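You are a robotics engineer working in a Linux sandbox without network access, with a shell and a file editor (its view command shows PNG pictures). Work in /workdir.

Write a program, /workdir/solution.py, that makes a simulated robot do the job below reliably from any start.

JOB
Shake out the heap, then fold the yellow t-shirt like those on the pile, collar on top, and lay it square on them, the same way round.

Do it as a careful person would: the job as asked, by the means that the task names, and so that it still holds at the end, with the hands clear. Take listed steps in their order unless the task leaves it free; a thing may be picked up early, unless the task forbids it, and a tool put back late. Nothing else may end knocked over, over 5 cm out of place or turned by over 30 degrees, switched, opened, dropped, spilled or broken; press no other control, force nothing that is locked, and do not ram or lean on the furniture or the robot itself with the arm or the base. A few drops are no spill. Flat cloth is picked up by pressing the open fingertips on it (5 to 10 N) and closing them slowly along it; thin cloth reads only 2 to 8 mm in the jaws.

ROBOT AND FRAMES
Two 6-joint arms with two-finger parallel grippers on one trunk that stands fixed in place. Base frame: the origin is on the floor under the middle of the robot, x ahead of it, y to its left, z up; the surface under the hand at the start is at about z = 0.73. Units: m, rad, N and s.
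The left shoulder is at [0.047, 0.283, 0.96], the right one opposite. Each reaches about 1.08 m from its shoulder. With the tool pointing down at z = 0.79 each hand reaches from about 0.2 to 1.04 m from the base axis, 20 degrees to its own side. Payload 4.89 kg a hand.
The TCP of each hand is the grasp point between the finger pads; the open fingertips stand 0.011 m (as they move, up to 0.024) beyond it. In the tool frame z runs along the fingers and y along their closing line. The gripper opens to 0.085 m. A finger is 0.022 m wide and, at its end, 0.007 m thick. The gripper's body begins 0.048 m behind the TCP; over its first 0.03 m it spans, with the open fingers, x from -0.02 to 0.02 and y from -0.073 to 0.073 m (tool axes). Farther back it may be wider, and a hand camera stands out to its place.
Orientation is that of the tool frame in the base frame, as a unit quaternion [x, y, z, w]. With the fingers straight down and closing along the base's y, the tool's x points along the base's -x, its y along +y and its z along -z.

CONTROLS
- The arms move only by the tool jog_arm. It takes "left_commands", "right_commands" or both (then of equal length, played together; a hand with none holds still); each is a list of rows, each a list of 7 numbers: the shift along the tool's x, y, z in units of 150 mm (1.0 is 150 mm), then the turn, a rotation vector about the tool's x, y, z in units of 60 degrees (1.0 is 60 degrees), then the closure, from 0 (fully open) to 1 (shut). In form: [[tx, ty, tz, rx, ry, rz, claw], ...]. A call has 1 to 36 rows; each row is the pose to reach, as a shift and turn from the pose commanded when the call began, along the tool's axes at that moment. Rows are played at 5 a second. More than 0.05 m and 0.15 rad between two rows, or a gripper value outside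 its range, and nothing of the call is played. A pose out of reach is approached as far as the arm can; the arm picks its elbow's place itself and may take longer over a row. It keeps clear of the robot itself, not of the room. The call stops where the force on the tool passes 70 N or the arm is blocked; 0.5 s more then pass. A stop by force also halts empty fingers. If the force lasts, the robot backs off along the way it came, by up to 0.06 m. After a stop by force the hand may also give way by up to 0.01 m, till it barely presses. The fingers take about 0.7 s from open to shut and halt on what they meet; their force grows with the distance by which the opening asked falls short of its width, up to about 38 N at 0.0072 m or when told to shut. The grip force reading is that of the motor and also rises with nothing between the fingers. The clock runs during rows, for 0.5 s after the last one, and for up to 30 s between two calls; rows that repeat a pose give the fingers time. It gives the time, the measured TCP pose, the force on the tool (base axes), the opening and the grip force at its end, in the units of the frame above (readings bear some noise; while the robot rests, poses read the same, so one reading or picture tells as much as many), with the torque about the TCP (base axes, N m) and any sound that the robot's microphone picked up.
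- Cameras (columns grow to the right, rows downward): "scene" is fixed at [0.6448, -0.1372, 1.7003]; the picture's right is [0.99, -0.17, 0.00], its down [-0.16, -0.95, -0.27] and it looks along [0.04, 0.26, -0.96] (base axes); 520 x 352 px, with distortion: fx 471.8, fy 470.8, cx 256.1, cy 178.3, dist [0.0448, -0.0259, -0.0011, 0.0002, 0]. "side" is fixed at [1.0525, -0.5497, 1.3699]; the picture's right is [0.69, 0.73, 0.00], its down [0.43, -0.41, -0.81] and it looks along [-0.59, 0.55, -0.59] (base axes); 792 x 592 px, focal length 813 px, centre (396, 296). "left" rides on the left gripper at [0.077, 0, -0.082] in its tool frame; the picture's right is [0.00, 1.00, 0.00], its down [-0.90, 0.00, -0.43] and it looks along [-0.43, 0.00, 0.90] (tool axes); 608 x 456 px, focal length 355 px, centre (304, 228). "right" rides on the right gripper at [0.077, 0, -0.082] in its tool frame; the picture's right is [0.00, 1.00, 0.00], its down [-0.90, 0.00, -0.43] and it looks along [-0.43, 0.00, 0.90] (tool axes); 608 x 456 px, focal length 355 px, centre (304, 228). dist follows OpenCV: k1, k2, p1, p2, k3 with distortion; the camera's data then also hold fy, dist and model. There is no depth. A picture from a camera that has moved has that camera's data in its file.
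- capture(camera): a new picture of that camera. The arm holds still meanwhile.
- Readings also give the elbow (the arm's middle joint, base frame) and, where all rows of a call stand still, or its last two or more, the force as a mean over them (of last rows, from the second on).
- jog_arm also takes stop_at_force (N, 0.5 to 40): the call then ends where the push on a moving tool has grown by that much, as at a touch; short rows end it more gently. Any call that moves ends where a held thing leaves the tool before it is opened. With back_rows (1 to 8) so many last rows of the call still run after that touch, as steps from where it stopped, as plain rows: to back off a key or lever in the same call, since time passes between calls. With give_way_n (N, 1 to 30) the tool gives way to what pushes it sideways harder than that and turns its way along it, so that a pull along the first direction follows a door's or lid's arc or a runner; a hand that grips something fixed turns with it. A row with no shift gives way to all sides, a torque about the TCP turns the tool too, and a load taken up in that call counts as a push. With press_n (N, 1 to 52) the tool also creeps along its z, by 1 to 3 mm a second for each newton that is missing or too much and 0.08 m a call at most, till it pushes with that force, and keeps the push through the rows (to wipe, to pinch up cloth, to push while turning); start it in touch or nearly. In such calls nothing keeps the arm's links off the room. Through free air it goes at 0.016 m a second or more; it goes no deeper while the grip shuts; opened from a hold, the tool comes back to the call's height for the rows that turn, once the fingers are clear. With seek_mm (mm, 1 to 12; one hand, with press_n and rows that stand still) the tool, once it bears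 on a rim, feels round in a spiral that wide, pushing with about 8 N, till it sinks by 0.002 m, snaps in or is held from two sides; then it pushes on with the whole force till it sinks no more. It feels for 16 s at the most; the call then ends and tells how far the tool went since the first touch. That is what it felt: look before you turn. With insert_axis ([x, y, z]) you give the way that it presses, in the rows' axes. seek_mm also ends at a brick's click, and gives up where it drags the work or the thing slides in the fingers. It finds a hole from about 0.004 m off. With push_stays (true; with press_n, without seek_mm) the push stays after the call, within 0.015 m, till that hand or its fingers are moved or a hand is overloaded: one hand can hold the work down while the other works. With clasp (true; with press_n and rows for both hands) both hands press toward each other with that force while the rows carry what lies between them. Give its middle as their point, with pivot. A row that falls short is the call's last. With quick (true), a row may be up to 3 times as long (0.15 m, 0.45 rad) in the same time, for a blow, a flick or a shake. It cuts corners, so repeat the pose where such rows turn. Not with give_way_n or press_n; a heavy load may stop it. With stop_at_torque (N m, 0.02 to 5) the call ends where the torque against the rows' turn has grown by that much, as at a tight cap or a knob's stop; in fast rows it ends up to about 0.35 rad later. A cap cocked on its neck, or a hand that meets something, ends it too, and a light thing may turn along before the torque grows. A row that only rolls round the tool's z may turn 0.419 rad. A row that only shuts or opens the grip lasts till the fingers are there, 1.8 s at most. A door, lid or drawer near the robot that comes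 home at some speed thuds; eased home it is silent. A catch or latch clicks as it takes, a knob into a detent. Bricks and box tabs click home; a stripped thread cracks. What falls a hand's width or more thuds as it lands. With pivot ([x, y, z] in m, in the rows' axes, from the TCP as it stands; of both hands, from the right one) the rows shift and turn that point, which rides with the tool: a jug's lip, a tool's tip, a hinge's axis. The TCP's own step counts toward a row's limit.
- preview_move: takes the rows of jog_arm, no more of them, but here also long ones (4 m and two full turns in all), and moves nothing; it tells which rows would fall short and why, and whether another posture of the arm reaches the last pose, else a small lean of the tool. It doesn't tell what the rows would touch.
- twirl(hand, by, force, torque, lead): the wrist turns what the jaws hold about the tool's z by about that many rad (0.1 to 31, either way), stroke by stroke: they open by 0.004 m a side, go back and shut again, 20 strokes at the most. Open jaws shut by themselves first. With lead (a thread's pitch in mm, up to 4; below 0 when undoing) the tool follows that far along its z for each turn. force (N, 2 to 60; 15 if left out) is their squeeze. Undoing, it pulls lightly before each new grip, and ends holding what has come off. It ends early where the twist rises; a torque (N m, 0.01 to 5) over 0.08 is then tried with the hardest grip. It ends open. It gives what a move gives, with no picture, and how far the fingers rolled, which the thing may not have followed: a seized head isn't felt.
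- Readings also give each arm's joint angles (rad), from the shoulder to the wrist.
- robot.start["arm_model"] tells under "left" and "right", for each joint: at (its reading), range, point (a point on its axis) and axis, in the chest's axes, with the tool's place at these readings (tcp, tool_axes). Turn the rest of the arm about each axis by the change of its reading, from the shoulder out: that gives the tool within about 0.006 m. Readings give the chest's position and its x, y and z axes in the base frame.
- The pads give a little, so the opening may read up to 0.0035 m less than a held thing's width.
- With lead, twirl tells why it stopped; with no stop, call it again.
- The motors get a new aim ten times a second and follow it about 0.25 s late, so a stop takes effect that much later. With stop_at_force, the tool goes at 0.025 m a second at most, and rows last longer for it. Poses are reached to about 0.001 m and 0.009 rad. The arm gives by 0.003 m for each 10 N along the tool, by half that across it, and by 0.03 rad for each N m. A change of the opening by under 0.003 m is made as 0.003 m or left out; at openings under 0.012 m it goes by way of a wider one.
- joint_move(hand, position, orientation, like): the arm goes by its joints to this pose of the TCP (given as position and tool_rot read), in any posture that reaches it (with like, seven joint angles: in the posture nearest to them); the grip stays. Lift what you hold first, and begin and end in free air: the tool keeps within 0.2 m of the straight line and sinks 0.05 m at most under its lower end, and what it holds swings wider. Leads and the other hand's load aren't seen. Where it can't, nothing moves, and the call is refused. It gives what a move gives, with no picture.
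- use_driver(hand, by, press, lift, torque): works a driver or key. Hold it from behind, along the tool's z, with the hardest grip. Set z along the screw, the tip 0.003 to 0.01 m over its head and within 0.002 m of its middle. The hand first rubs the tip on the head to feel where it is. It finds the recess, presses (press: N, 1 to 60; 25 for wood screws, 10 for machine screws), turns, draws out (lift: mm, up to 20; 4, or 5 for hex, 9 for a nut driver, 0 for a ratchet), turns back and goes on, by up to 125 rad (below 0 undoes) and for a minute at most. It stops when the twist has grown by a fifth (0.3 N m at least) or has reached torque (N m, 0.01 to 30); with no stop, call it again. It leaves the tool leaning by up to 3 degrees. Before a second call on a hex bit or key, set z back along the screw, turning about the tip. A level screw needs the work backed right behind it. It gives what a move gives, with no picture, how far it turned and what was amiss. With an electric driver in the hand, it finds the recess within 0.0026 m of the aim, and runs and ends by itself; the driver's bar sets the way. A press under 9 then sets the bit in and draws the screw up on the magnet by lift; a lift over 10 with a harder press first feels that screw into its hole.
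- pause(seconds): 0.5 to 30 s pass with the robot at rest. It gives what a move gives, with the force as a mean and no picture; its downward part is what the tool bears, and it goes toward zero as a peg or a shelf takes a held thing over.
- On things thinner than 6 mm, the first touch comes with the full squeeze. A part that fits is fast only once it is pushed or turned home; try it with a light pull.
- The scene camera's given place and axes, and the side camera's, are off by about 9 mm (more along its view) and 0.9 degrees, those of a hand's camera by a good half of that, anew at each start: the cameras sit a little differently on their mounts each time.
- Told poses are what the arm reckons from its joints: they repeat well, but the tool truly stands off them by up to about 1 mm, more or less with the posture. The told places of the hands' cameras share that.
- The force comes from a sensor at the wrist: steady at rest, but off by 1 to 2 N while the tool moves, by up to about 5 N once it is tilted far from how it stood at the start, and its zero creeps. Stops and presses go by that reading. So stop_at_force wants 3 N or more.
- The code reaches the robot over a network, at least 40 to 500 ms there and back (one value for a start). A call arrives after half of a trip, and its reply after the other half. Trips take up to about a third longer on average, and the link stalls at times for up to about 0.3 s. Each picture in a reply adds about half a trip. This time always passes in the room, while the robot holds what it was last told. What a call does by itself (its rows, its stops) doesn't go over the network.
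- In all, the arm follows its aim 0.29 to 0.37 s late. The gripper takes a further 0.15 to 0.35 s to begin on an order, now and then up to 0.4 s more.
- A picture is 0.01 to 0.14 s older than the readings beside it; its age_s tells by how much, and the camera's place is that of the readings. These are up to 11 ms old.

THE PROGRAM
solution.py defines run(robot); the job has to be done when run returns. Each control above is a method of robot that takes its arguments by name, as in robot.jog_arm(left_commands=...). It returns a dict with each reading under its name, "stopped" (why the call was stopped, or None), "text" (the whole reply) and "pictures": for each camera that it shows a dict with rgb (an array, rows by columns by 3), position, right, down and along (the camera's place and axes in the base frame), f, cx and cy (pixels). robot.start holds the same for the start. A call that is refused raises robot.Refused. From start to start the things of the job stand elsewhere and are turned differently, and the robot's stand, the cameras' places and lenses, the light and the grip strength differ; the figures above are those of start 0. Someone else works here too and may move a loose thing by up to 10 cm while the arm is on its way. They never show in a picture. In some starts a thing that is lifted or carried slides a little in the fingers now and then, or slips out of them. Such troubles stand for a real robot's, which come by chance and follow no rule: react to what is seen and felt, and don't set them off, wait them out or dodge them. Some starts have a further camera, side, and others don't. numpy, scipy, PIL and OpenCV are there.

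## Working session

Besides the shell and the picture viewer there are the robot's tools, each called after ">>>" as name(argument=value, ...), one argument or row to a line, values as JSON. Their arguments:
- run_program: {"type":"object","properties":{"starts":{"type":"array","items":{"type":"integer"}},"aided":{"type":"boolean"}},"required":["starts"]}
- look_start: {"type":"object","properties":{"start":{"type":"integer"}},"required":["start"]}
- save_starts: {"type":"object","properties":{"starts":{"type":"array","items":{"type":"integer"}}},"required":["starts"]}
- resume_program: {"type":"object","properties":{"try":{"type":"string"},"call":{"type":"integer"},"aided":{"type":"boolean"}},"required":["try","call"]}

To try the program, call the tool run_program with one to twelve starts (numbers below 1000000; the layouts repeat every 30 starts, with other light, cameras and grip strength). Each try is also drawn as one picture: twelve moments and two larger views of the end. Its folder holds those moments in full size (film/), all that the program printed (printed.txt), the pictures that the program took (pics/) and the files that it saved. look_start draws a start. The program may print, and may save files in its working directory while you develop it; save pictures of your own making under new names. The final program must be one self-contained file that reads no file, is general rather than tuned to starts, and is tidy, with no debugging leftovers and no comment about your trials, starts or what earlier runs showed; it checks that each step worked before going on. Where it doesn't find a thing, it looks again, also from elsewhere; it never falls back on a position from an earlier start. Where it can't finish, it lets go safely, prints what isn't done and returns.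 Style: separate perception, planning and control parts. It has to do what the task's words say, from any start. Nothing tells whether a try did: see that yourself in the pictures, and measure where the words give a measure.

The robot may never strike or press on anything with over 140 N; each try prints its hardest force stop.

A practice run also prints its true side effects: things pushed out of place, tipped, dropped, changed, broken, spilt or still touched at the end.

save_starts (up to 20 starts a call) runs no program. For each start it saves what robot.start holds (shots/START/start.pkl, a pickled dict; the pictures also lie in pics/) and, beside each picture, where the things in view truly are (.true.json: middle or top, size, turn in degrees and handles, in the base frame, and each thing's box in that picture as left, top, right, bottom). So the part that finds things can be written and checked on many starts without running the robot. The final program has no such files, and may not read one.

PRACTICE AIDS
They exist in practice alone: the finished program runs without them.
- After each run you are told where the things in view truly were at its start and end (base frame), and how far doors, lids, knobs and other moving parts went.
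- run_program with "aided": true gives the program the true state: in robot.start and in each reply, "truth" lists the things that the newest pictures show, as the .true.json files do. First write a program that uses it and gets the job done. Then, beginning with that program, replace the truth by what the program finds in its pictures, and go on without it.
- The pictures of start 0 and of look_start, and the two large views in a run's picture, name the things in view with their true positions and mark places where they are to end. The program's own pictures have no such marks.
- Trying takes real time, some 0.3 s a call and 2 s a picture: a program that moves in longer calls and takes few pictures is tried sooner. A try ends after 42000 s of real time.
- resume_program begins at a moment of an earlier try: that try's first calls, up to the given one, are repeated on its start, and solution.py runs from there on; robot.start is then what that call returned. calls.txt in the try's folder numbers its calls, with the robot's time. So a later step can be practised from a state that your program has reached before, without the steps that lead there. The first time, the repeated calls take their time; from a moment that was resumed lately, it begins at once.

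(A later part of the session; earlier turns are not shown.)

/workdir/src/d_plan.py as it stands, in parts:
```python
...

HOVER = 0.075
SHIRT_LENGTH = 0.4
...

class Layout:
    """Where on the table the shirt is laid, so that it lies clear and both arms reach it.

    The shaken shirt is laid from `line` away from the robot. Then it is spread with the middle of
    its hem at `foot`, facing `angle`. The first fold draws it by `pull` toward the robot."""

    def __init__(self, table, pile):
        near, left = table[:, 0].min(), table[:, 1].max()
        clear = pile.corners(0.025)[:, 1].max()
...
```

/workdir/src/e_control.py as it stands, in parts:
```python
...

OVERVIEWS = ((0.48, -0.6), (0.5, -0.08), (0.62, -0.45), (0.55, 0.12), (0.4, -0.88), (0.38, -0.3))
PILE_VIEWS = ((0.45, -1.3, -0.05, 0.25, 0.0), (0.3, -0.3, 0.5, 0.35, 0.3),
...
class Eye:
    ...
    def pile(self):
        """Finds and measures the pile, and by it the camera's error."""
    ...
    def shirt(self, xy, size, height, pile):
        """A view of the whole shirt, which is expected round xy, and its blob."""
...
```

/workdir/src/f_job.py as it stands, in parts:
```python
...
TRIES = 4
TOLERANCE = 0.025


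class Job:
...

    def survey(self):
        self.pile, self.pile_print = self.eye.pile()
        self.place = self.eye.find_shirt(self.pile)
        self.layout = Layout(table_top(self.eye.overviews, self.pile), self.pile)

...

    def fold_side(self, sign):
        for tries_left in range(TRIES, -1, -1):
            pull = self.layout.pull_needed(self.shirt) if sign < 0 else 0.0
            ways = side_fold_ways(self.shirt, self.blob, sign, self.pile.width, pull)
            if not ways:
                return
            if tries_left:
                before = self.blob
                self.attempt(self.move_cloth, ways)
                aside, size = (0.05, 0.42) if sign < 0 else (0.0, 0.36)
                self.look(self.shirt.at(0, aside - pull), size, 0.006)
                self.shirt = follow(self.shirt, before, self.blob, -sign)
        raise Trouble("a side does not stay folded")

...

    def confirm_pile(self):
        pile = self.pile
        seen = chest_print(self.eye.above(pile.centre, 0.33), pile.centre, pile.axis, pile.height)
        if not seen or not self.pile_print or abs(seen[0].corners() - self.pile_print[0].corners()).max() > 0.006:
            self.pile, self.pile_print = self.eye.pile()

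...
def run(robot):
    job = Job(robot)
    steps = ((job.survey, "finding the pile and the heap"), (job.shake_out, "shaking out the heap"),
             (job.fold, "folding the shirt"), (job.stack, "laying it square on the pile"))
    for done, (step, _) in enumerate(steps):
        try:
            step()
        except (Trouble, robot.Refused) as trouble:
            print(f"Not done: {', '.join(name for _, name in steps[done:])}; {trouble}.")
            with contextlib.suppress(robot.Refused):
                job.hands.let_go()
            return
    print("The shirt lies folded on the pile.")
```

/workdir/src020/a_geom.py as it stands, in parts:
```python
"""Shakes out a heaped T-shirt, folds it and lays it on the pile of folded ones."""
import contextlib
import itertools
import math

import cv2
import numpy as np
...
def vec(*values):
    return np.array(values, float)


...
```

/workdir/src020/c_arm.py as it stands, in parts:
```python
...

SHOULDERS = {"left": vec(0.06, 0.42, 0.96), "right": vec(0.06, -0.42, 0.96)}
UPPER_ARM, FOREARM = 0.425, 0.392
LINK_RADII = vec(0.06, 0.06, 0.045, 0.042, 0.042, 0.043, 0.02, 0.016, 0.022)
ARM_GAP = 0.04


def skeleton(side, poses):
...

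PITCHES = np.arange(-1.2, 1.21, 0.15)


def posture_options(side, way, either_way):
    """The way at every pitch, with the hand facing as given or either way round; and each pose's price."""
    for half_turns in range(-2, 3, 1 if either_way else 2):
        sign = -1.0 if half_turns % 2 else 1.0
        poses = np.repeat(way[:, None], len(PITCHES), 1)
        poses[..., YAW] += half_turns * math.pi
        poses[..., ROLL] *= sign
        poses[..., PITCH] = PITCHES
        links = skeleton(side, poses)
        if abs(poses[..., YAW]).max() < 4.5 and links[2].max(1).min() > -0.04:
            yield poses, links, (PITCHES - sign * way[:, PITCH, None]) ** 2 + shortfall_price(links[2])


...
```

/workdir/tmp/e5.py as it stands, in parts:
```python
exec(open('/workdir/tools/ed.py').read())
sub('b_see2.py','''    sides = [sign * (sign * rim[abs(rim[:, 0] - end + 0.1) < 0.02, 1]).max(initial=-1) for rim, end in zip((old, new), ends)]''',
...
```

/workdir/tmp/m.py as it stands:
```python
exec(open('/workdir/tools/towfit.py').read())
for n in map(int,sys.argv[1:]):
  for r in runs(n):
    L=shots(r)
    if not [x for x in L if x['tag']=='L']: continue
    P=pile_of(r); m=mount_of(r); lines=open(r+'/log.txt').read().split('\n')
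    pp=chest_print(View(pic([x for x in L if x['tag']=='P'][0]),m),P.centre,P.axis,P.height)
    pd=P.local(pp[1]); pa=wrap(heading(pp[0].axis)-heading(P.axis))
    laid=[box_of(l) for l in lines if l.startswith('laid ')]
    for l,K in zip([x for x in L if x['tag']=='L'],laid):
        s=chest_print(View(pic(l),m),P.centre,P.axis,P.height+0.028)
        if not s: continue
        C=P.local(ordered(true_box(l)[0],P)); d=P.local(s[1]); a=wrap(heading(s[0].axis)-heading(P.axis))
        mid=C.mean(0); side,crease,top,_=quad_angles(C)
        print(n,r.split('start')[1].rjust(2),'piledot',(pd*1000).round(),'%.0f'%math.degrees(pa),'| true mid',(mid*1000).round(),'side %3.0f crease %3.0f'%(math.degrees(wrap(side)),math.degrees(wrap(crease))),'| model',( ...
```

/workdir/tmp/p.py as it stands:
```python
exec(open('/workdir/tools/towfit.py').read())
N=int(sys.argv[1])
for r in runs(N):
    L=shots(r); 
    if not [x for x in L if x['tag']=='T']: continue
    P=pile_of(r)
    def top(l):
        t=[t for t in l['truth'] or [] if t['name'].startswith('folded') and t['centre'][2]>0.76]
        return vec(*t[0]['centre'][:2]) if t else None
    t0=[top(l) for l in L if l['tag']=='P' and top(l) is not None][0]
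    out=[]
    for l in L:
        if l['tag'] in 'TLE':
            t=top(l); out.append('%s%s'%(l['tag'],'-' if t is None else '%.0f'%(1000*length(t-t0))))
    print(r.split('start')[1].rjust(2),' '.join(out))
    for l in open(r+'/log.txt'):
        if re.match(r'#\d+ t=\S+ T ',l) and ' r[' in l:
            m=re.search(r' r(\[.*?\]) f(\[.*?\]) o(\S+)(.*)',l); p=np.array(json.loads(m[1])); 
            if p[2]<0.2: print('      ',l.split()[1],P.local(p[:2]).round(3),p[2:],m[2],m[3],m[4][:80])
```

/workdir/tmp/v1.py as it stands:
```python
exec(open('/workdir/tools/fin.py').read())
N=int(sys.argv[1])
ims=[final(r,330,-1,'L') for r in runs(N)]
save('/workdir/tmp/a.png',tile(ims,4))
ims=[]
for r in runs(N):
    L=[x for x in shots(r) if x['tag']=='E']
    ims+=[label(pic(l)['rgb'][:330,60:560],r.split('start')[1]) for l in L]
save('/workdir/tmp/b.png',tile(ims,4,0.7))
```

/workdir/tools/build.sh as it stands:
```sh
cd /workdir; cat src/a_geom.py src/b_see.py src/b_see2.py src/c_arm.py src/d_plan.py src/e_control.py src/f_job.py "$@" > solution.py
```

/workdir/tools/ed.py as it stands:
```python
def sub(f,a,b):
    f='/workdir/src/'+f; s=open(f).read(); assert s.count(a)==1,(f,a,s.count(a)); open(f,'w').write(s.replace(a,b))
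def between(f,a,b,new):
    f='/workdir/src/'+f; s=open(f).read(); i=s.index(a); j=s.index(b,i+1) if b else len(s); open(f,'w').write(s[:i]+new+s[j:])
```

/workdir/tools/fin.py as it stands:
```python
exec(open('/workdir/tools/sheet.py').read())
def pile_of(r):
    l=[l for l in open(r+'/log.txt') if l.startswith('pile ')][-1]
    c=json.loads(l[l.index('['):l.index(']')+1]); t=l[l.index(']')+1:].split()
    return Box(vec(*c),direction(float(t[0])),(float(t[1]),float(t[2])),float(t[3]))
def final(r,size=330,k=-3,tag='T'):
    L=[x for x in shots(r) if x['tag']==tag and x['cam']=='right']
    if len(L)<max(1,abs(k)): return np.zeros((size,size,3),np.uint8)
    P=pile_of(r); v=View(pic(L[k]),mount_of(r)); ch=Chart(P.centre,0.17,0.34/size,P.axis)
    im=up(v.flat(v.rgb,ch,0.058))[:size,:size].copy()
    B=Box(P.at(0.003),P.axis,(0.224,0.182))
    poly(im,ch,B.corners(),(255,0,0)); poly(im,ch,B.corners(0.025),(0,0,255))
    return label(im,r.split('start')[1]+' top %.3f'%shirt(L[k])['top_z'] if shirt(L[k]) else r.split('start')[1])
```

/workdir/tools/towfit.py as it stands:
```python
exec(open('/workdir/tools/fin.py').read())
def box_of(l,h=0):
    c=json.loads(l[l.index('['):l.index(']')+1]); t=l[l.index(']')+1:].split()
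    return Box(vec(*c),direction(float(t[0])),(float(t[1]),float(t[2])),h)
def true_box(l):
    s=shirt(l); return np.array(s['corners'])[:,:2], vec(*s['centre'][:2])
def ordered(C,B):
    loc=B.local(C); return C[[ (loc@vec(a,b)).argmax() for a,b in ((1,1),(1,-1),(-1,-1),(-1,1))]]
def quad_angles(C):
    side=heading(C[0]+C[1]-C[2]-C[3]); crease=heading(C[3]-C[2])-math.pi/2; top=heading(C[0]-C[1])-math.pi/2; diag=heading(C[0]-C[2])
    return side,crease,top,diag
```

```bash
cd /workdir; python3 tmp/v1.py 21; cp tmp/a.png tmp/a21.png; cp tmp/b.png tmp/b21.png; python3 tmp/p.py 21 | grep -v "^   "; python3 tmp/m.py 21
```

```text
30 T- T0 T0 T0 T0 L0 E0 E0
31 T- T0 T0 T0 T0 L1 E1 E1
36 T- T0 T0 T0 T0 L0 E0 E0
41 T- T0 T0 T0 T0 L0 E0 E0
43 T0 T0 T1 T1 T1 L1 E1 E1
44 T0 T0 T0 T1 T1 L1 E1 E1
45 T- T0 T0 T0 T4 L4 E4 E4
49 T- T0 T0 T0 T0 L0 E0 E0
52 T- T0 T0 T0 T0 L- E0 E0
54 T- T0 T0 T0 T0 L- E- E0
55 T- T0 T0 T0 T5 L5 L6 E6 E6
58 T- T0 T1 T1 T1 L1 E1 E1
21 30 piledot [-21.   1.] 1 | true mid [-4.  6.] side   5 crease   8 | model [-4. -1.] | print [  9. -10.]   4 | [[88, 110], [114, -79], [-97, -89], [-121, 83]]
21 31 piledot [-19.   0.] 1 | true mid [-1.  3.] side   3 crease  -1 | model [-3. -6.] | print [ 8. -5.]   3 | [[99, 103], [110, -87], [-107, -80], [-103, 74]]
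21 36 piledot [-20.  -2.] 1 | true mid [-0. -1.] side   0 crease   5 | model [-1. -5.] | print [  9. -10.]  -1 | [[98, 93], [110, -94], [-98, -85], [-111, 81]]
21 41 piledot [-20.   0.] 2 | true mid [-1.  5.] side   1 crease  -0 | model [-1. -5.] | print [10. -6.]  -2 | [[100, 92], [108, -79], [-107, -81], [-106, 86]]
21 43 piledot [-21.  -0.] 1 | true mid [0. 1.] side   1 crease   3 | model [ 5. -5.] | print [11. -8.]   3 | [[99, 96], [106, -90], [-98, -85], [-107, 83]]
21 44 piledot [-21.  -1.] 1 | true mid [ 3. -2.] side  -1 crease   3 | model [-1. -9.] | print [14. -7.]   1 | [[100, 83], [111, -90], [-96, -82], [-104, 79]]
21 45 piledot [-20.  -0.] 1 | true mid [ 7. -7.] side  -2 crease  -2 | model [  9. -11.] | print [ 18. -21.]  -4 | [[105, 78], [114, -99], [-99, -89], [-93, 80]]
21 49 piledot [-21.   0.] 1 | true mid [-2.  4.] side   2 crease   4 | model [-2. -6.] | print [7. 1.]   4 | [[100, 100], [100, -85], [-99, -83], [-111, 84]]
21 52 piledot [-22.   0.] 1 | true mid [-1.  3.] side  -1 crease  -2 | model [-0. -8.] | print [15. -4.]   1 | [[106, 96], [105, -94], [-111, -81], [-105, 90]]
21 54 piledot [-21.   0.] 0 | true mid [-4. -2.] side  -1 crease   2 | model [ 2. -7.] | print [ 16. -14.]  -2 | [[100, 97], [110, -104], [-110, -86], [-114, 84]]
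21 55 piledot [-21.  -1.] 1 | true mid [ 6. -7.] side  -5 crease  -5 | model [ 11. -21.] | print [ 22. -21.]  -9 | [[117, 86], [100, -119], [-105, -82], [-89, 87]]
21 55 piledot [-21.  -1.] 1 | true mid [-3. -0.] side  -2 crease  -4 | model [-1. -5.] | print [10. -6.]  -7 | [[101, 102], [95, -108], [-109, -78], [-96, 83]]
21 58 piledot [-21.   0.] -0 | true mid [1. 1.] side   2 crease   6 | model [ 5. -2.] | print [15. -4.]   1 | [[87, 100], [115, -90], [-91, -89], [-108, 84]]
```

View /workdir/tmp/a21.png

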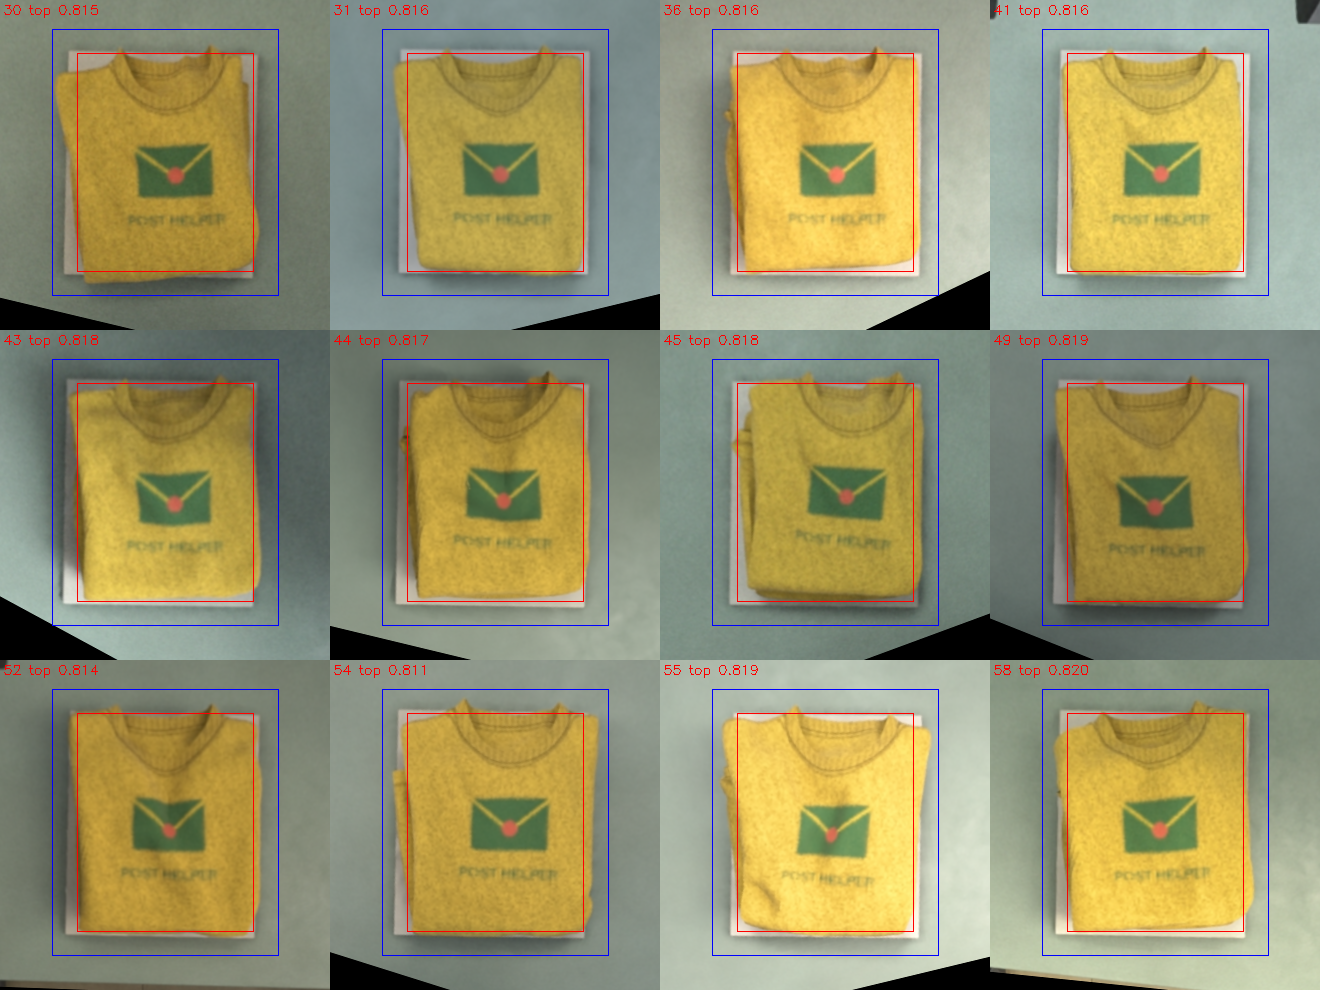

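View /workdir/tmp/b21.png

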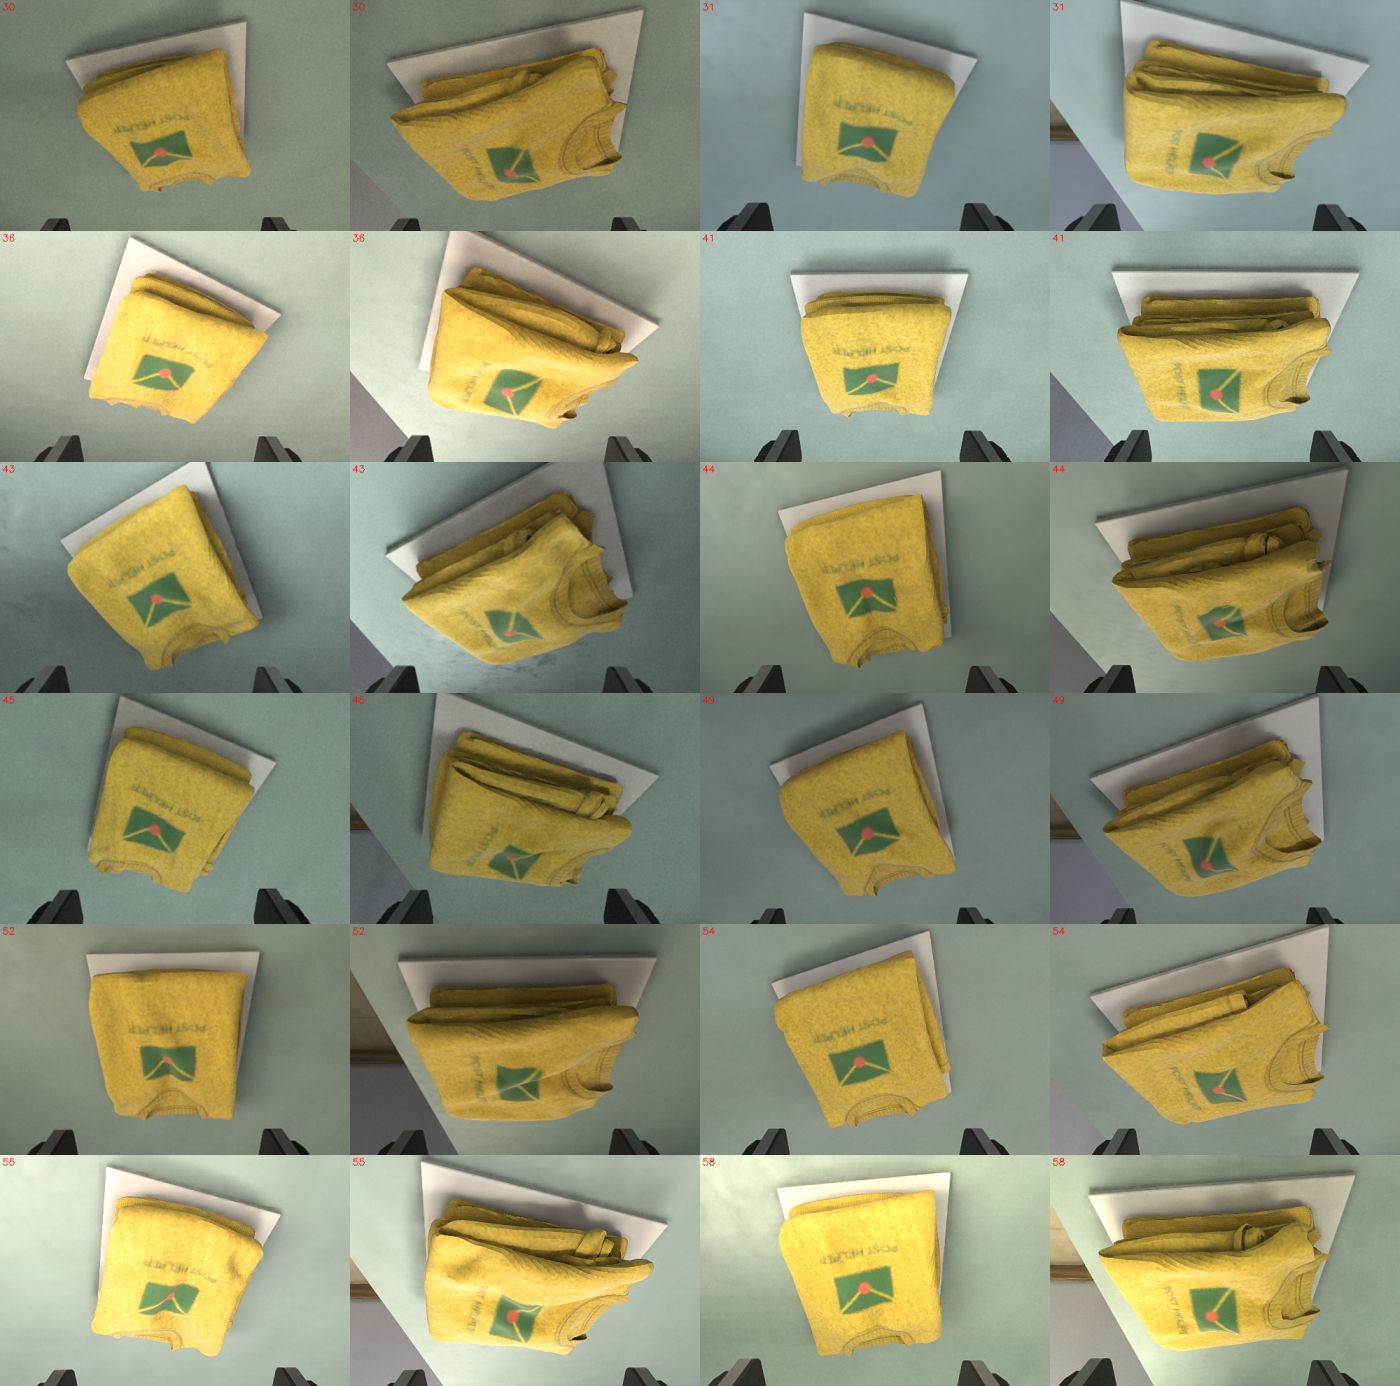

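```bash
cd /workdir; for r in runs/021_*; do echo "$(basename $r) $(grep -h '^strip\|^packet' $r/log.txt | cut -d']' -f2- | tr '\n' '|') $(grep -c 'Looking' $r/printed.txt) $(grep -h '^bearing' $r/log.txt | cut -d' ' -f2 | tr '\n' ' ')"; done; grep -h "rows" runs/021_*/log.txt | grep "^#" | grep -v "o0.[0-9]*$" | cut -c1-260 | head -20; grep -h "^#.*rows" runs/021_*/log.txt | grep -o "f\[[^]]*\]" | tr -d 'f[],' | awk '{m=sqrt($1*$1+$2*$2+$3*$3); if(m>x)x=m} END{print "max force",x}'
```

```text
021_start30  -1.8012 0.4183 0.1785 0.0000 0.8792| 1.3407 0.2230 0.1805 0.0000 [-0.0081, -0.0084] 0.909| 0 -0.3046 0.0075 0.0905 0.0705 
021_start31  -1.8176 0.4232 0.1676 0.0000 0.9254| 1.4007 0.2255 0.1771 0.0000 [-0.0075, 0.0008] 0.8776| 0 0.0 -0.068 0.0532 0.0434 
021_start36  -1.8479 0.4214 0.1821 0.0000 0.9101| 1.2359 0.2162 0.1859 0.0000 [-0.0099, -0.0069] 0.8963| 0 -0.22 -0.0084 0.0236 0.0437 
021_start41  -1.5490 0.4145 0.1686 0.0000 0.9313| 1.6609 0.2279 0.1724 0.0000 [-0.0092, -0.0005] 0.8969| 0 -0.3248 0.0327 0.0831 0.0329 
021_start43  -1.9141 0.4206 0.1801 0.0000 0.9053| 1.2404 0.2168 0.1815 0.0000 [-0.0149, -0.0026] 0.9203| 0 0.0037 0.0301 0.0332 0.0298 
021_start44  -1.9465 0.4203 0.1743 0.0000 0.9006| 1.1892 0.2132 0.1728 0.0000 [-0.0065, 0.0016] 0.9264| 0 -0.053 -0.0709 -0.0049 0.0055 
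021_start45  -1.7466 0.4114 0.1711 0.0000 0.9301| 1.3657 0.2171 0.1784 0.0000 [-0.0109, -0.0117] 0.9184| 0 -0.1297 -0.0007 0.0266 -0.0172 
021_start49  -1.8030 0.4236 0.1714 0.0000 0.9049| 1.3974 0.2242 0.1753 0.0000 [-0.0106, 0.0075] 0.8917| 0 -0.0025 0.0005 0.0709 0.044 
021_start52  -1.8319 0.4277 0.1776 0.0000 0.9362| 1.3741 0.2295 0.1837 0.0000 [-0.0068, 0.0044] 0.8988| 0 -0.0331 -0.0022 0.0446 0.0263 
021_start54  -1.9228 0.4284 0.1803 0.0000 0.9305| 1.1446 0.2356 0.1928 0.0000 [-0.006, -0.0066] 0.9077| 0 -0.0868 None -0.0202 0.0274 
021_start55  -1.5610 0.4193 0.1774 0.0000 0.903| 1.5509 0.2253 0.1850 0.0000 [-0.0097, -0.0025] 0.922| 0 -0.1438 None None -0.09 
021_start58  -1.9265 0.4145 0.1837 0.0000 0.8976| 1.2059 0.2217 0.1896 0.0000 [-0.0116, -0.0018] 0.8972| 0 0.0201 0.0354 0.0672 0.0325 
max force 18.6815
```

```bash
cd /workdir; cp -r src src021; cat > tmp/e6.py <<'EOF'
exec(open('/workdir/tools/ed.py').read())
sub('a_geom.py','''"""Shakes out a heaped T-shirt, folds it and lays it on the pile of folded ones."""''',
'''"""Shakes out a heaped T-shirt, folds it and lays it on the pile of folded ones.

The right hand's camera measures the pile and the shirt. Both hands shake the heap, spread the shirt
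face down, fold its sides in and its collar's end over. One hand then tows it by a corner onto the pile.
The parts below are geometry, perception, planning and control.
"""''')
between('d_plan.py','HOVER = 0.075','class Layout','''HOVER = 0.075                       # height of the fingertips before they go down to pinch
SHIRT_LENGTH = 0.4                  # rough length of the open shirt, for how high to hang it
TONGUES = vec(0.175, 0.145, 0.205)  # likely distances from the towing hand to where the shirt turns
TOW_LEAN = 0.25                     # the towing hand's roll toward its way
TOW_PEAK = 0.08                     # its greatest height over the pile
TOW_SLOPE = 0.85                    # how steeply it comes down at the end
TOW_DRIFT = 0.055                   # how far the shirt turns as it settles
HELD_IN = 0.017                     # how far inside the corner it is held


''')
sub('c_arm.py','''SHOULDERS = {"left": vec(0.06, 0.42, 0.96), "right": vec(0.06, -0.42, 0.96)}
UPPER_ARM''','''SHOULDERS = {"left": vec(0.06, 0.42, 0.96), "right": vec(0.06, -0.42, 0.96)}  # where each arm swings and lifts
UPPER_ARM''')
sub('c_arm.py','''ARM_GAP = 0.04
''','''ARM_GAP = 0.04
PITCHES = np.arange(-1.2, 1.21, 0.15)
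''')
sub('c_arm.py','''PITCHES = np.arange(-1.2, 1.21, 0.15)


def posture_options''','''def posture_options''')
sub('e_control.py','''OVERVIEWS = (''','''# Places of the hand for a search, and slants for measuring the pile: distance, yaw, pitch, up, aside.
OVERVIEWS = (''')
sub('f_job.py','''TOLERANCE = 0.025
''','''TOLERANCE = 0.025  # how far a corner of the shirt may lie off the pile's
''')
sub('f_job.py','''        except (Trouble, robot.Refused) as trouble:''','''        except Exception as trouble:  # whatever ends the job, the hands must let go''')
sub('f_job.py','''    def survey(self):
''','''    def survey(self):
        """Finds the pile and the heap, and chooses where on the table to work."""
''')
sub('f_job.py','''    def fold_side(self, sign):
''','''    def fold_side(self, sign):
        """Folds one side in, till nothing of it sticks out."""
''')
sub('f_job.py','''    def confirm_pile(self):
''','''    def confirm_pile(self):
        """Measures the pile anew if it has been moved."""
''')
for f in ('b_see2.py','c_arm.py','d_plan.py','e_control.py'):
    p='/workdir/src/'+f; s=open(p).read(); open(p,'w').write('\n\n'+s.lstrip('\n'))
EOF
python3 tmp/e6.py; sh tools/build.sh; awk 'length>120{print FILENAME": "FNR": "length}' solution.py; grep -n -B3 "^# -----" solution.py | head -60; grep -n -i "open(\|truth\|start [0-9]\|debug\|trial\|TODO" solution.py; python3 - <<'EOF'
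import ast,collections
src=open('/workdir/solution.py').read(); t=ast.parse(src)
names=collections.Counter()
for n in ast.walk(t):
    if isinstance(n,ast.Name) and isinstance(n.ctx,ast.Load): names[n.id]+=1
    if isinstance(n,ast.Attribute) and isinstance(n.ctx,ast.Load): names[n.attr]+=1
for n in ast.walk(t):
    if isinstance(n,(ast.FunctionDef,ast.ClassDef)) and not names[n.name] and n.name not in('run','__init__'): print('unused def',n.name)
    if isinstance(n,ast.Name) and isinstance(n.ctx,ast.Store) and not names[n.id] and n.id!='_': print('unused',n.id,n.lineno)
    if isinstance(n,ast.Attribute) and isinstance(n.ctx,ast.Store) and not names[n.attr]: print('unused attr',n.attr,n.lineno)
    if isinstance(n,ast.FunctionDef):
        used={m.id for m in ast.walk(n) if isinstance(m,ast.Name) and isinstance(m.ctx,ast.Load)}
        for a in n.args.args:
            if a.arg not in used and a.arg!='self': print('unused arg',n.name,a.arg)
        for m in ast.walk(n):
            if isinstance(m,ast.Name) and isinstance(m.ctx,ast.Store) and m.id not in used and m.id!='_': print('unused local',n.name,m.id)
EOF
```

```text
28-    """A move went wrong, and a new look and another try may mend it."""
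29-
30-
31:# ---------------------------------------------------------------- geometry
--
109-    return {side: np.array(way) for side, way in out.items()}
110-
111-
112:# ---------------------------------------------------------------- perception: pictures
--
248-    return float(np.percentile(shifts, 70)) if len(shifts) > 10 else 0.0
249-
250-
251:# ---------------------------------------------------------------- perception: the pile and the table
--
376-    return cv2.convexHull(outline(top, chart).astype(np.float32))[:, 0]
377-
378-
379:# ---------------------------------------------------------------- perception: the shirt
--
490-    return abs(pile.local(packet.corners()) - pile.local(square.corners())).max()
491-
492-
493:# ---------------------------------------------------------------- planning: the arms' postures
--
678-    return options[np.minimum(skeleton("right", options)[2], 0.01).argmax()]
679-
680-
681:# ---------------------------------------------------------------- planning: the cloth's ways
--
912-        return [*pinch(self.grip - 0.01 * trail, trail, 0.052, floor + 0.003), *way[1:]]
913-
914-
915:# ---------------------------------------------------------------- control: the hands
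--
993-        return {**picture, "tool": tool, "opening": self.reading["right_opening"]}
994-
995-
996:# ---------------------------------------------------------------- control: looking
--
1054-        raise Trouble("the shirt is not to be seen whole")
1055-
1056-
1057:# ---------------------------------------------------------------- control: the job
428:def lies_open(shirt, blob):
1155:                if lies_open(self.shirt, self.blob):
unused X 37
```

```bash
cd /workdir; ls runs/013_start0 runs/013_start0/pics | head -24 | tr '\n' ' '; echo; tail -3 runs/013_start0/calls.txt | cut -c1-300; cat tools/sheet.py tools/dl.py | head -60; cat $(ls runs/013_start0/pics/*.json | tail -1)
```

```text
runs/013_start0: calls.txt film film.png log.txt pics pics.jsonl printed.txt solution.py  runs/013_start0/pics: 000_left.json 000_left.png 000_right.json 000_right.png 000_scene.json 000_scene.png 000_side.json 000_side.png 002_right.json 002_right.png 005_right.json 005_right.png 007_right.json 
57 179.5 s capture
58 183.5 s jog_arm
59 183.9 s capture
exec(open('/workdir/tools/dl.py').read())
def mount_of(r):
    for l in open(r+'/log.txt'):
        if l.startswith('pile ') or l.startswith('mount '): return np.array(json.loads(l[l.rindex('['):]))
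    return np.zeros(6)
def cut(l,m,half,size,h=0.006):
    v=View(pic(l),m); c=ground(v,vec(304,135),h); b=blob_near([v],c,h,0.36)
    c=c if b is None else (b.rim.min(0)+b.rim.max(0))/2
    ch=Chart(c,half,2*half/size); return up(v.flat(v.rgb,ch,h))[:size,:size]
def sheet(rs,tags,size=250,out='/workdir/tmp/a.png'):
    ims=[]
    for r in rs:
        L=shots(r); m=mount_of(r)
        for t,half in tags:
            k=0
            if isinstance(t,tuple): t,k=t
            l=[x for x in L if x['tag']==t and x['cam']=='right']
            ims.append(label(cut(l[k],m,half,size,0.055 if t.startswith('T') else 0.006),r.split('start')[1]+' '+t) if len(l)>(k if k>=0 else -k-1) else np.zeros((size,size,3),np.uint8))
    return ims
import sys, json, glob, pickle, os, re
sys.path.insert(0,'/workdir/tools')
for m in sorted(glob.glob('/workdir/src/[a-f]_*.py')): exec(open(m).read())

def loadpic(f):
    p=json.load(open(f.replace('.png','.json')))
    for k in ('position','right','down','along','dist'):
        if k in p: p[k]=np.array(p[k],float)
    p['rgb']=cv2.imread(f)[...,::-1].copy()
    return p
def save(f,im): cv2.imwrite(f,np.ascontiguousarray(np.clip(im,0,255).astype(np.uint8)[...,::-1]))
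def label(im,t,y=14):
    im=np.ascontiguousarray(np.clip(im,0,255).astype(np.uint8)); cv2.putText(im,t,(3,y),0,0.45,(255,0,0),1); return im
def tile(ims,cols,s=1):
    H=max(i.shape[0] for i in ims);W=max(i.shape[1] for i in ims); M=np.zeros((H*((len(ims)+cols-1)//cols),W*cols,3),np.uint8)
    for k,i in enumerate(ims): M[k//cols*H:k//cols*H+i.shape[0],k%cols*W:k%cols*W+i.shape[1]]=i
    return M if s==1 else cv2.resize(M,None,fx=s,fy=s,interpolation=cv2.INTER_AREA)
def shots(run):
    files=sorted(f for f in glob.glob(f'{run}/pics/*.png') if not os.path.basename(f).startswith('000_'))
    L=[json.loads(l) for l in open(f'{run}/pics.jsonl')] if os.path.exists(f'{run}/pics.jsonl') else []
    for l,f in zip(L,files[-len(L):]): l['file']=f
    return L
def shirt(l): return ([t for t in l['truth'] or [] if t['name'].startswith('yellow')]+[None])[0]
def up(im): return np.ascontiguousarray(np.clip(im,0,255).astype(np.uint8)[::-1,::-1])
def px(ch,xy):
    c=2*ch.middle-ch.cell_of(np.asarray(xy,float)[...,:2]); return np.round(c[...,::-1]).astype(int)
def dot(im,ch,xy,col=(255,0,0),r=2): cv2.circle(im,tuple(int(v) for v in px(ch,xy)),r,col,-1)
def poly(im,ch,pts,col=(255,0,0),closed=True): cv2.polylines(im,[px(ch,pts).astype(np.int32)],closed,col,1)
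def runs(n): return sorted(glob.glob(f'/workdir/runs/{n:03d}_start*'),key=lambda s:int(re.findall(r'start(\d+)',s)[0]))

def pic(l):
    p=loadpic(l['file'])
    if l.get('tcp'): p['tool']=(np.array(l['tcp']),Rotation.from_quat(l['rot']).as_matrix())
    p['opening']=l.get('opening',0.085)
    return p
def ground(v,px,h):
    r=v.ray(px); return v.position[:2]+r[:2]*(TABLE+h-v.position[2])/r[2]
{"position": [0.6813, -0.5164, 0.9801], "right": [1.0, 0.0002, 0.0026], "down": [-0.0019, -0.5813, 0.8137], "along": [0.0017, -0.8137, -0.5813], "f": 354.7, "cx": 304.0, "cy": 228.0, "age_s": 0.039}
```

>>> run_program(
  starts=[1003,1012,1027,1034,1046,1058,1061,1075,1080,1099,1116,1129],
  aided=false,
)

```text
start 1003: the program ran to its end; ended at 165 s after 67 calls; force stops 0; side effects: none; picture: runs/022_start1003/film.png
truly, at the start (base frame, m): yellow t-shirt middle [0.613, -0.012, 0.762], its own corners (two of the hem, then the upper outer ends) [[0.535, 0.0, 0.731], [0.607, -0.007, 0.731], [0.641, -0.119, 0.731], [0.575, 0.074, 0.731]], the middle of its top edge [0.69, -0.052, 0.735], 20% lying open; red tape gun middle [0.606, 0.474, 0.759], turned 10.0 degrees; folded yellow t-shirt middle [0.532, -0.525, 0.769], turned -61.0 degrees; folded yellow t-shirt middle [0.534, -0.517, 0.748], turned -63.0 degrees; pile board middle [0.535, -0.519, 0.734], turned -62.0 degrees
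truly, at the end (base frame, m): yellow t-shirt middle [0.521, -0.525, 0.795], its own corners (two of the hem, then the upper outer ends) [[0.554, -0.461, 0.796], [0.589, -0.524, 0.791], [0.544, -0.564, 0.793], [0.501, -0.486, 0.792]], the middle of its top edge [0.614, -0.462, 0.781], 27% lying open; folded yellow t-shirt middle [0.532, -0.526, 0.769], turned -61.0 degrees; red tape gun middle [0.606, 0.474, 0.759], turned 10.0 degrees; folded yellow t-shirt middle [0.534, -0.518, 0.748], turned -63.0 degrees; pile board middle [0.535, -0.519, 0.734], turned -62.0 degrees
The shirt lies folded on the pile.

start 1012: the program ran to its end; ended at 166 s after 67 calls; force stops 0; side effects: none; picture: runs/022_start1012/film.png
truly, at the start (base frame, m): yellow t-shirt middle [0.689, -0.05, 0.762], its own corners (two of the hem, then the upper outer ends) [[0.612, -0.071, 0.731], [0.682, -0.048, 0.731], [0.757, -0.137, 0.731], [0.62, 0.014, 0.731]], the middle of its top edge [0.776, -0.055, 0.735], 21% lying open; red tape gun middle [0.606, 0.374, 0.759], turned 10.0 degrees
truly, at the end (base frame, m): yellow t-shirt middle [0.426, -0.692, 0.794], its own corners (two of the hem, then the upper outer ends) [[0.476, -0.64, 0.8], [0.489, -0.709, 0.798], [0.452, -0.687, 0.793], [0.438, -0.71, 0.809]], the middle of its top edge [0.54, -0.688, 0.781], 28% lying open; red tape gun middle [0.606, 0.374, 0.759], turned 10.0 degrees; folded yellow t-shirt middle [0.43, -0.689, 0.769], turned -88.0 degrees; folded yellow t-shirt middle [0.435, -0.683, 0.748], turned -91.0 degrees; pile board middle [0.435, -0.684, 0.734], turned -90.0 degrees
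The shirt lies folded on the pile.

start 1027: the program ran to its end; ended at 165 s after 67 calls; force stops 0; side effects: none; picture: runs/022_start1027/film.png
truly, at the start (base frame, m): yellow t-shirt middle [0.754, 0.187, 0.762], its own corners (two of the hem, then the upper outer ends) [[0.676, 0.172, 0.731], [0.747, 0.189, 0.731], [0.816, 0.095, 0.731], [0.689, 0.256, 0.731]], the middle of its top edge [0.84, 0.175, 0.735], 20% lying open; red tape gun middle [0.706, 0.674, 0.759], turned 10.0 degrees; folded yellow t-shirt middle [0.633, -0.364, 0.769], turned -104.0 degrees
truly, at the end (base frame, m): yellow t-shirt middle [0.619, -0.355, 0.794], its own corners (two of the hem, then the upper outer ends) [[0.695, -0.341, 0.794], [0.657, -0.411, 0.796], [0.601, -0.372, 0.794], [0.649, -0.344, 0.793]], the middle of its top edge [0.729, -0.383, 0.781], 27% lying open; folded yellow t-shirt middle [0.633, -0.364, 0.769], turned -104.0 degrees; folded yellow t-shirt middle [0.64, -0.36, 0.748], turned -107.0 degrees; pile board middle [0.639, -0.361, 0.734], turned -105.0 degrees
The shirt lies folded on the pile.

start 1034: the program ran to its end; ended at 173 s after 67 calls; force stops 0; side effects: none; picture: runs/022_start1034/film.png
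truly, at the start (base frame, m): yellow t-shirt middle [0.566, 0.056, 0.762], its own corners (two of the hem, then the upper outer ends) [[0.492, 0.086, 0.731], [0.561, 0.063, 0.731], [0.569, -0.054, 0.731], [0.548, 0.149, 0.731]], the middle of its top edge [0.632, 0.001, 0.735], 20% lying open; red tape gun middle [0.556, 0.524, 0.759], turned 10.0 degrees
truly, at the end (base frame, m): yellow t-shirt middle [0.476, -0.509, 0.793], its own corners (two of the hem, then the upper outer ends) [[0.546, -0.463, 0.791], [0.536, -0.516, 0.797], [0.499, -0.575, 0.795], [0.501, -0.508, 0.802]], the middle of its top edge [0.58, -0.463, 0.781], 28% lying open; folded yellow t-shirt middle [0.492, -0.499, 0.748], turned -79.0 degrees; red tape gun middle [0.556, 0.524, 0.759], turned 10.0 degrees; pile board middle [0.492, -0.501, 0.734], turned -78.0 degrees
The shirt lies folded on the pile.

start 1046: the program ran to its end; ended at 178 s after 68 calls; force stops 0; side effects: none; picture: runs/022_start1046/film.png
truly, at the start (base frame, m): yellow t-shirt middle [0.611, -0.135, 0.762], its own corners (two of the hem, then the upper outer ends) [[0.538, -0.166, 0.731], [0.603, -0.134, 0.731], [0.69, -0.211, 0.731], [0.533, -0.081, 0.731]], the middle of its top edge [0.697, -0.128, 0.735], 21% lying open; red tape gun middle [0.656, 0.324, 0.759], turned 10.0 degrees
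truly, at the end (base frame, m): yellow t-shirt middle [0.607, -0.777, 0.793], its own corners (two of the hem, then the upper outer ends) [[0.675, -0.725, 0.798], [0.657, -0.81, 0.791], [0.626, -0.809, 0.788], [0.622, -0.797, 0.811]], the middle of its top edge [0.716, -0.797, 0.781], 29% lying open; red tape gun middle [0.656, 0.324, 0.759], turned 10.0 degrees; folded yellow t-shirt middle [0.612, -0.783, 0.769], turned -103.0 degrees; folded yellow t-shirt middle [0.619, -0.778, 0.748], turned -106.0 degrees; pile board middle [0.618, -0.779, 0.734], turned -104.0 degrees
The shirt lies folded on the pile.

start 1058: the program ran to its end; ended at 177 s after 68 calls; force stops 0; side effects: none; picture: runs/022_start1058/film.png
truly, at the start (base frame, m): yellow t-shirt middle [0.764, 0.068, 0.762], its own corners (two of the hem, then the upper outer ends) [[0.685, 0.077, 0.731], [0.758, 0.073, 0.731], [0.795, -0.038, 0.731], [0.722, 0.153, 0.731]], the middle of its top edge [0.842, 0.031, 0.735], 20% lying open
truly, at the end (base frame, m): yellow t-shirt middle [0.604, -0.591, 0.794], its own corners (two of the hem, then the upper outer ends) [[0.683, -0.562, 0.796], [0.65, -0.63, 0.8], [0.583, -0.629, 0.797], [0.641, -0.627, 0.804]], the middle of its top edge [0.697, -0.643, 0.781], 28% lying open; folded yellow t-shirt middle [0.609, -0.591, 0.769], turned -111.0 degrees; folded yellow t-shirt middle [0.616, -0.588, 0.748], turned -114.0 degrees; pile board middle [0.615, -0.589, 0.734], turned -113.0 degrees; red tape gun middle [0.706, 0.524, 0.759], turned 10.0 degrees
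The shirt lies folded on the pile.

start 1061: the program ran to its end; ended at 170 s after 67 calls; force stops 0; side effects: none; picture: runs/022_start1061/film.png
truly, at the start (base frame, m): yellow t-shirt middle [0.768, -0.058, 0.762], its own corners (two of the hem, then the upper outer ends) [[0.694, -0.084, 0.731], [0.761, -0.056, 0.731], [0.843, -0.139, 0.731], [0.694, 0.001, 0.731]], the middle of its top edge [0.855, -0.057, 0.735], 20% lying open; folded yellow t-shirt middle [0.686, -0.624, 0.769], turned -89.0 degrees
truly, at the end (base frame, m): yellow t-shirt middle [0.677, -0.617, 0.795], its own corners (two of the hem, then the upper outer ends) [[0.742, -0.577, 0.787], [0.739, -0.637, 0.792], [0.675, -0.66, 0.795], [0.693, -0.575, 0.799]], the middle of its top edge [0.794, -0.618, 0.781], 27% lying open; folded yellow t-shirt middle [0.684, -0.625, 0.769], turned -89.0 degrees; pile board middle [0.691, -0.619, 0.734], turned -90.0 degrees; red tape gun middle [0.756, 0.424, 0.759], turned 10.0 degrees
The shirt lies folded on the pile.

start 1075: the program ran to its end; ended at 174 s after 67 calls; force stops 0; side effects: none; picture: runs/022_start1075/film.png
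truly, at the start (base frame, m): yellow t-shirt middle [0.794, -0.018, 0.762], its own corners (two of the hem, then the upper outer ends) [[0.717, 0.001, 0.731], [0.788, -0.012, 0.731], [0.812, -0.127, 0.731], [0.764, 0.072, 0.731]], the middle of its top edge [0.867, -0.064, 0.735], 21% lying open; folded yellow t-shirt middle [0.621, -0.564, 0.769], turned -104.0 degrees; red tape gun middle [0.756, 0.474, 0.759], turned 10.0 degrees; folded yellow t-shirt middle [0.628, -0.559, 0.748], turned -106.0 degrees; pile board middle [0.627, -0.56, 0.734], turned -105.0 degrees
truly, at the end (base frame, m): yellow t-shirt middle [0.619, -0.561, 0.795], its own corners (two of the hem, then the upper outer ends) [[0.673, -0.531, 0.794], [0.672, -0.597, 0.795], [0.613, -0.631, 0.788], [0.633, -0.534, 0.8]], the middle of its top edge [0.724, -0.582, 0.781], 27% lying open; folded yellow t-shirt middle [0.621, -0.564, 0.769], turned -104.0 degrees; folded yellow t-shirt middle [0.628, -0.559, 0.748], turned -106.0 degrees; pile board middle [0.627, -0.56, 0.734], turned -105.0 degrees; red tape gun middle [0.756, 0.474, 0.759], turned 10.0 degrees
The shirt lies folded on the pile.

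start 1080: the program ran to its end; ended at 195 s after 67 calls; force stops 0; side effects: none; picture: runs/022_start1080/film.png
truly, at the start (base frame, m): yellow t-shirt middle [0.791, -0.098, 0.762], its own corners (two of the hem, then the upper outer ends) [[0.716, -0.073, 0.731], [0.786, -0.092, 0.731], [0.801, -0.208, 0.731], [0.769, -0.006, 0.731]], the middle of its top edge [0.861, -0.15, 0.735], 20% lying open
truly, at the end (base frame, m): yellow t-shirt middle [0.675, -0.761, 0.793], its own corners (two of the hem, then the upper outer ends) [[0.714, -0.706, 0.797], [0.739, -0.785, 0.799], [0.682, -0.737, 0.797], [0.72, -0.772, 0.804]], the middle of its top edge [0.788, -0.743, 0.781], 28% lying open; folded yellow t-shirt middle [0.685, -0.762, 0.769], turned -77.0 degrees; folded yellow t-shirt middle [0.689, -0.755, 0.748], turned -80.0 degrees; pile board middle [0.69, -0.756, 0.734], turned -79.0 degrees; red tape gun middle [0.756, 0.374, 0.759], turned 10.0 degrees
The shirt lies folded on the pile.

start 1099: the program ran to its end; ended at 169 s after 67 calls; force stops 0; side effects: none; picture: runs/022_start1099/film.png
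truly, at the start (base frame, m): yellow t-shirt middle [0.645, -0.088, 0.762], its own corners (two of the hem, then the upper outer ends) [[0.568, -0.108, 0.731], [0.638, -0.086, 0.731], [0.712, -0.176, 0.731], [0.577, -0.023, 0.731]], the middle of its top edge [0.732, -0.095, 0.735], 20% lying open; red tape gun middle [0.606, 0.374, 0.759], turned 10.0 degrees; folded yellow t-shirt middle [0.469, -0.641, 0.769], turned -69.0 degrees; folded yellow t-shirt middle [0.472, -0.633, 0.748], turned -71.0 degrees; pile board middle [0.472, -0.635, 0.734], turned -70.0 degrees
truly, at the end (base frame, m): yellow t-shirt middle [0.463, -0.64, 0.794], its own corners (two of the hem, then the upper outer ends) [[0.491, -0.585, 0.794], [0.528, -0.631, 0.797], [0.499, -0.704, 0.784], [0.469, -0.6, 0.798]], the middle of its top edge [0.567, -0.601, 0.781], 27% lying open; red tape gun middle [0.606, 0.374, 0.759], turned 10.0 degrees; folded yellow t-shirt middle [0.469, -0.641, 0.769], turned -69.0 degrees; folded yellow t-shirt middle [0.472, -0.633, 0.748], turned -71.0 degrees; pile board middle [0.472, -0.635, 0.734], turned -70.0 degrees
The shirt lies folded on the pile.

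start 1116: the program ran to its end; ended at 169 s after 68 calls; force stops 0; side effects: none; picture: runs/022_start1116/film.png
truly, at the start (base frame, m): yellow t-shirt middle [0.691, -0.089, 0.762], its own corners (two of the hem, then the upper outer ends) [[0.613, -0.102, 0.731], [0.684, -0.086, 0.731], [0.75, -0.183, 0.731], [0.629, -0.018, 0.731]], the middle of its top edge [0.776, -0.104, 0.735], 21% lying open; red tape gun middle [0.606, 0.374, 0.759], turned 10.0 degrees
truly, at the end (base frame, m): yellow t-shirt middle [0.521, -0.763, 0.794], its own corners (two of the hem, then the upper outer ends) [[0.603, -0.727, 0.793], [0.554, -0.808, 0.794], [0.5, -0.813, 0.795], [0.55, -0.753, 0.785]], the middle of its top edge [0.616, -0.819, 0.781], 28% lying open; red tape gun middle [0.606, 0.374, 0.759], turned 10.0 degrees; folded yellow t-shirt middle [0.522, -0.766, 0.769], turned -115.0 degrees; pile board middle [0.529, -0.764, 0.734], turned -116.0 degrees
The shirt lies folded on the pile.

start 1129: the program ran to its end; ended at 161 s after 67 calls; force stops 0; side effects: none; picture: runs/022_start1129/film.png
truly, at the start (base frame, m): yellow t-shirt middle [0.645, -0.088, 0.762], its own corners (two of the hem, then the upper outer ends) [[0.568, -0.108, 0.731], [0.638, -0.086, 0.731], [0.712, -0.176, 0.731], [0.577, -0.023, 0.731]], the middle of its top edge [0.732, -0.095, 0.735], 20% lying open; folded yellow t-shirt middle [0.469, -0.641, 0.769], turned -69.0 degrees; folded yellow t-shirt middle [0.472, -0.633, 0.748], turned -71.0 degrees; red tape gun middle [0.606, 0.374, 0.759], turned 10.0 degrees; pile board middle [0.472, -0.635, 0.734], turned -70.0 degrees
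truly, at the end (base frame, m): yellow t-shirt middle [0.462, -0.642, 0.793], its own corners (two of the hem, then the upper outer ends) [[0.514, -0.584, 0.791], [0.529, -0.643, 0.794], [0.476, -0.674, 0.796], [0.523, -0.645, 0.806]], the middle of its top edge [0.573, -0.605, 0.781], 30% lying open; red tape gun middle [0.606, 0.374, 0.759], turned 10.0 degrees; folded yellow t-shirt middle [0.469, -0.641, 0.769], turned -69.0 degrees; folded yellow t-shirt middle [0.472, -0.633, 0.748], turned -71.0 degrees; pile board middle [0.472, -0.635, 0.734], turned -70.0 degrees
The shirt lies folded on the pile.
```

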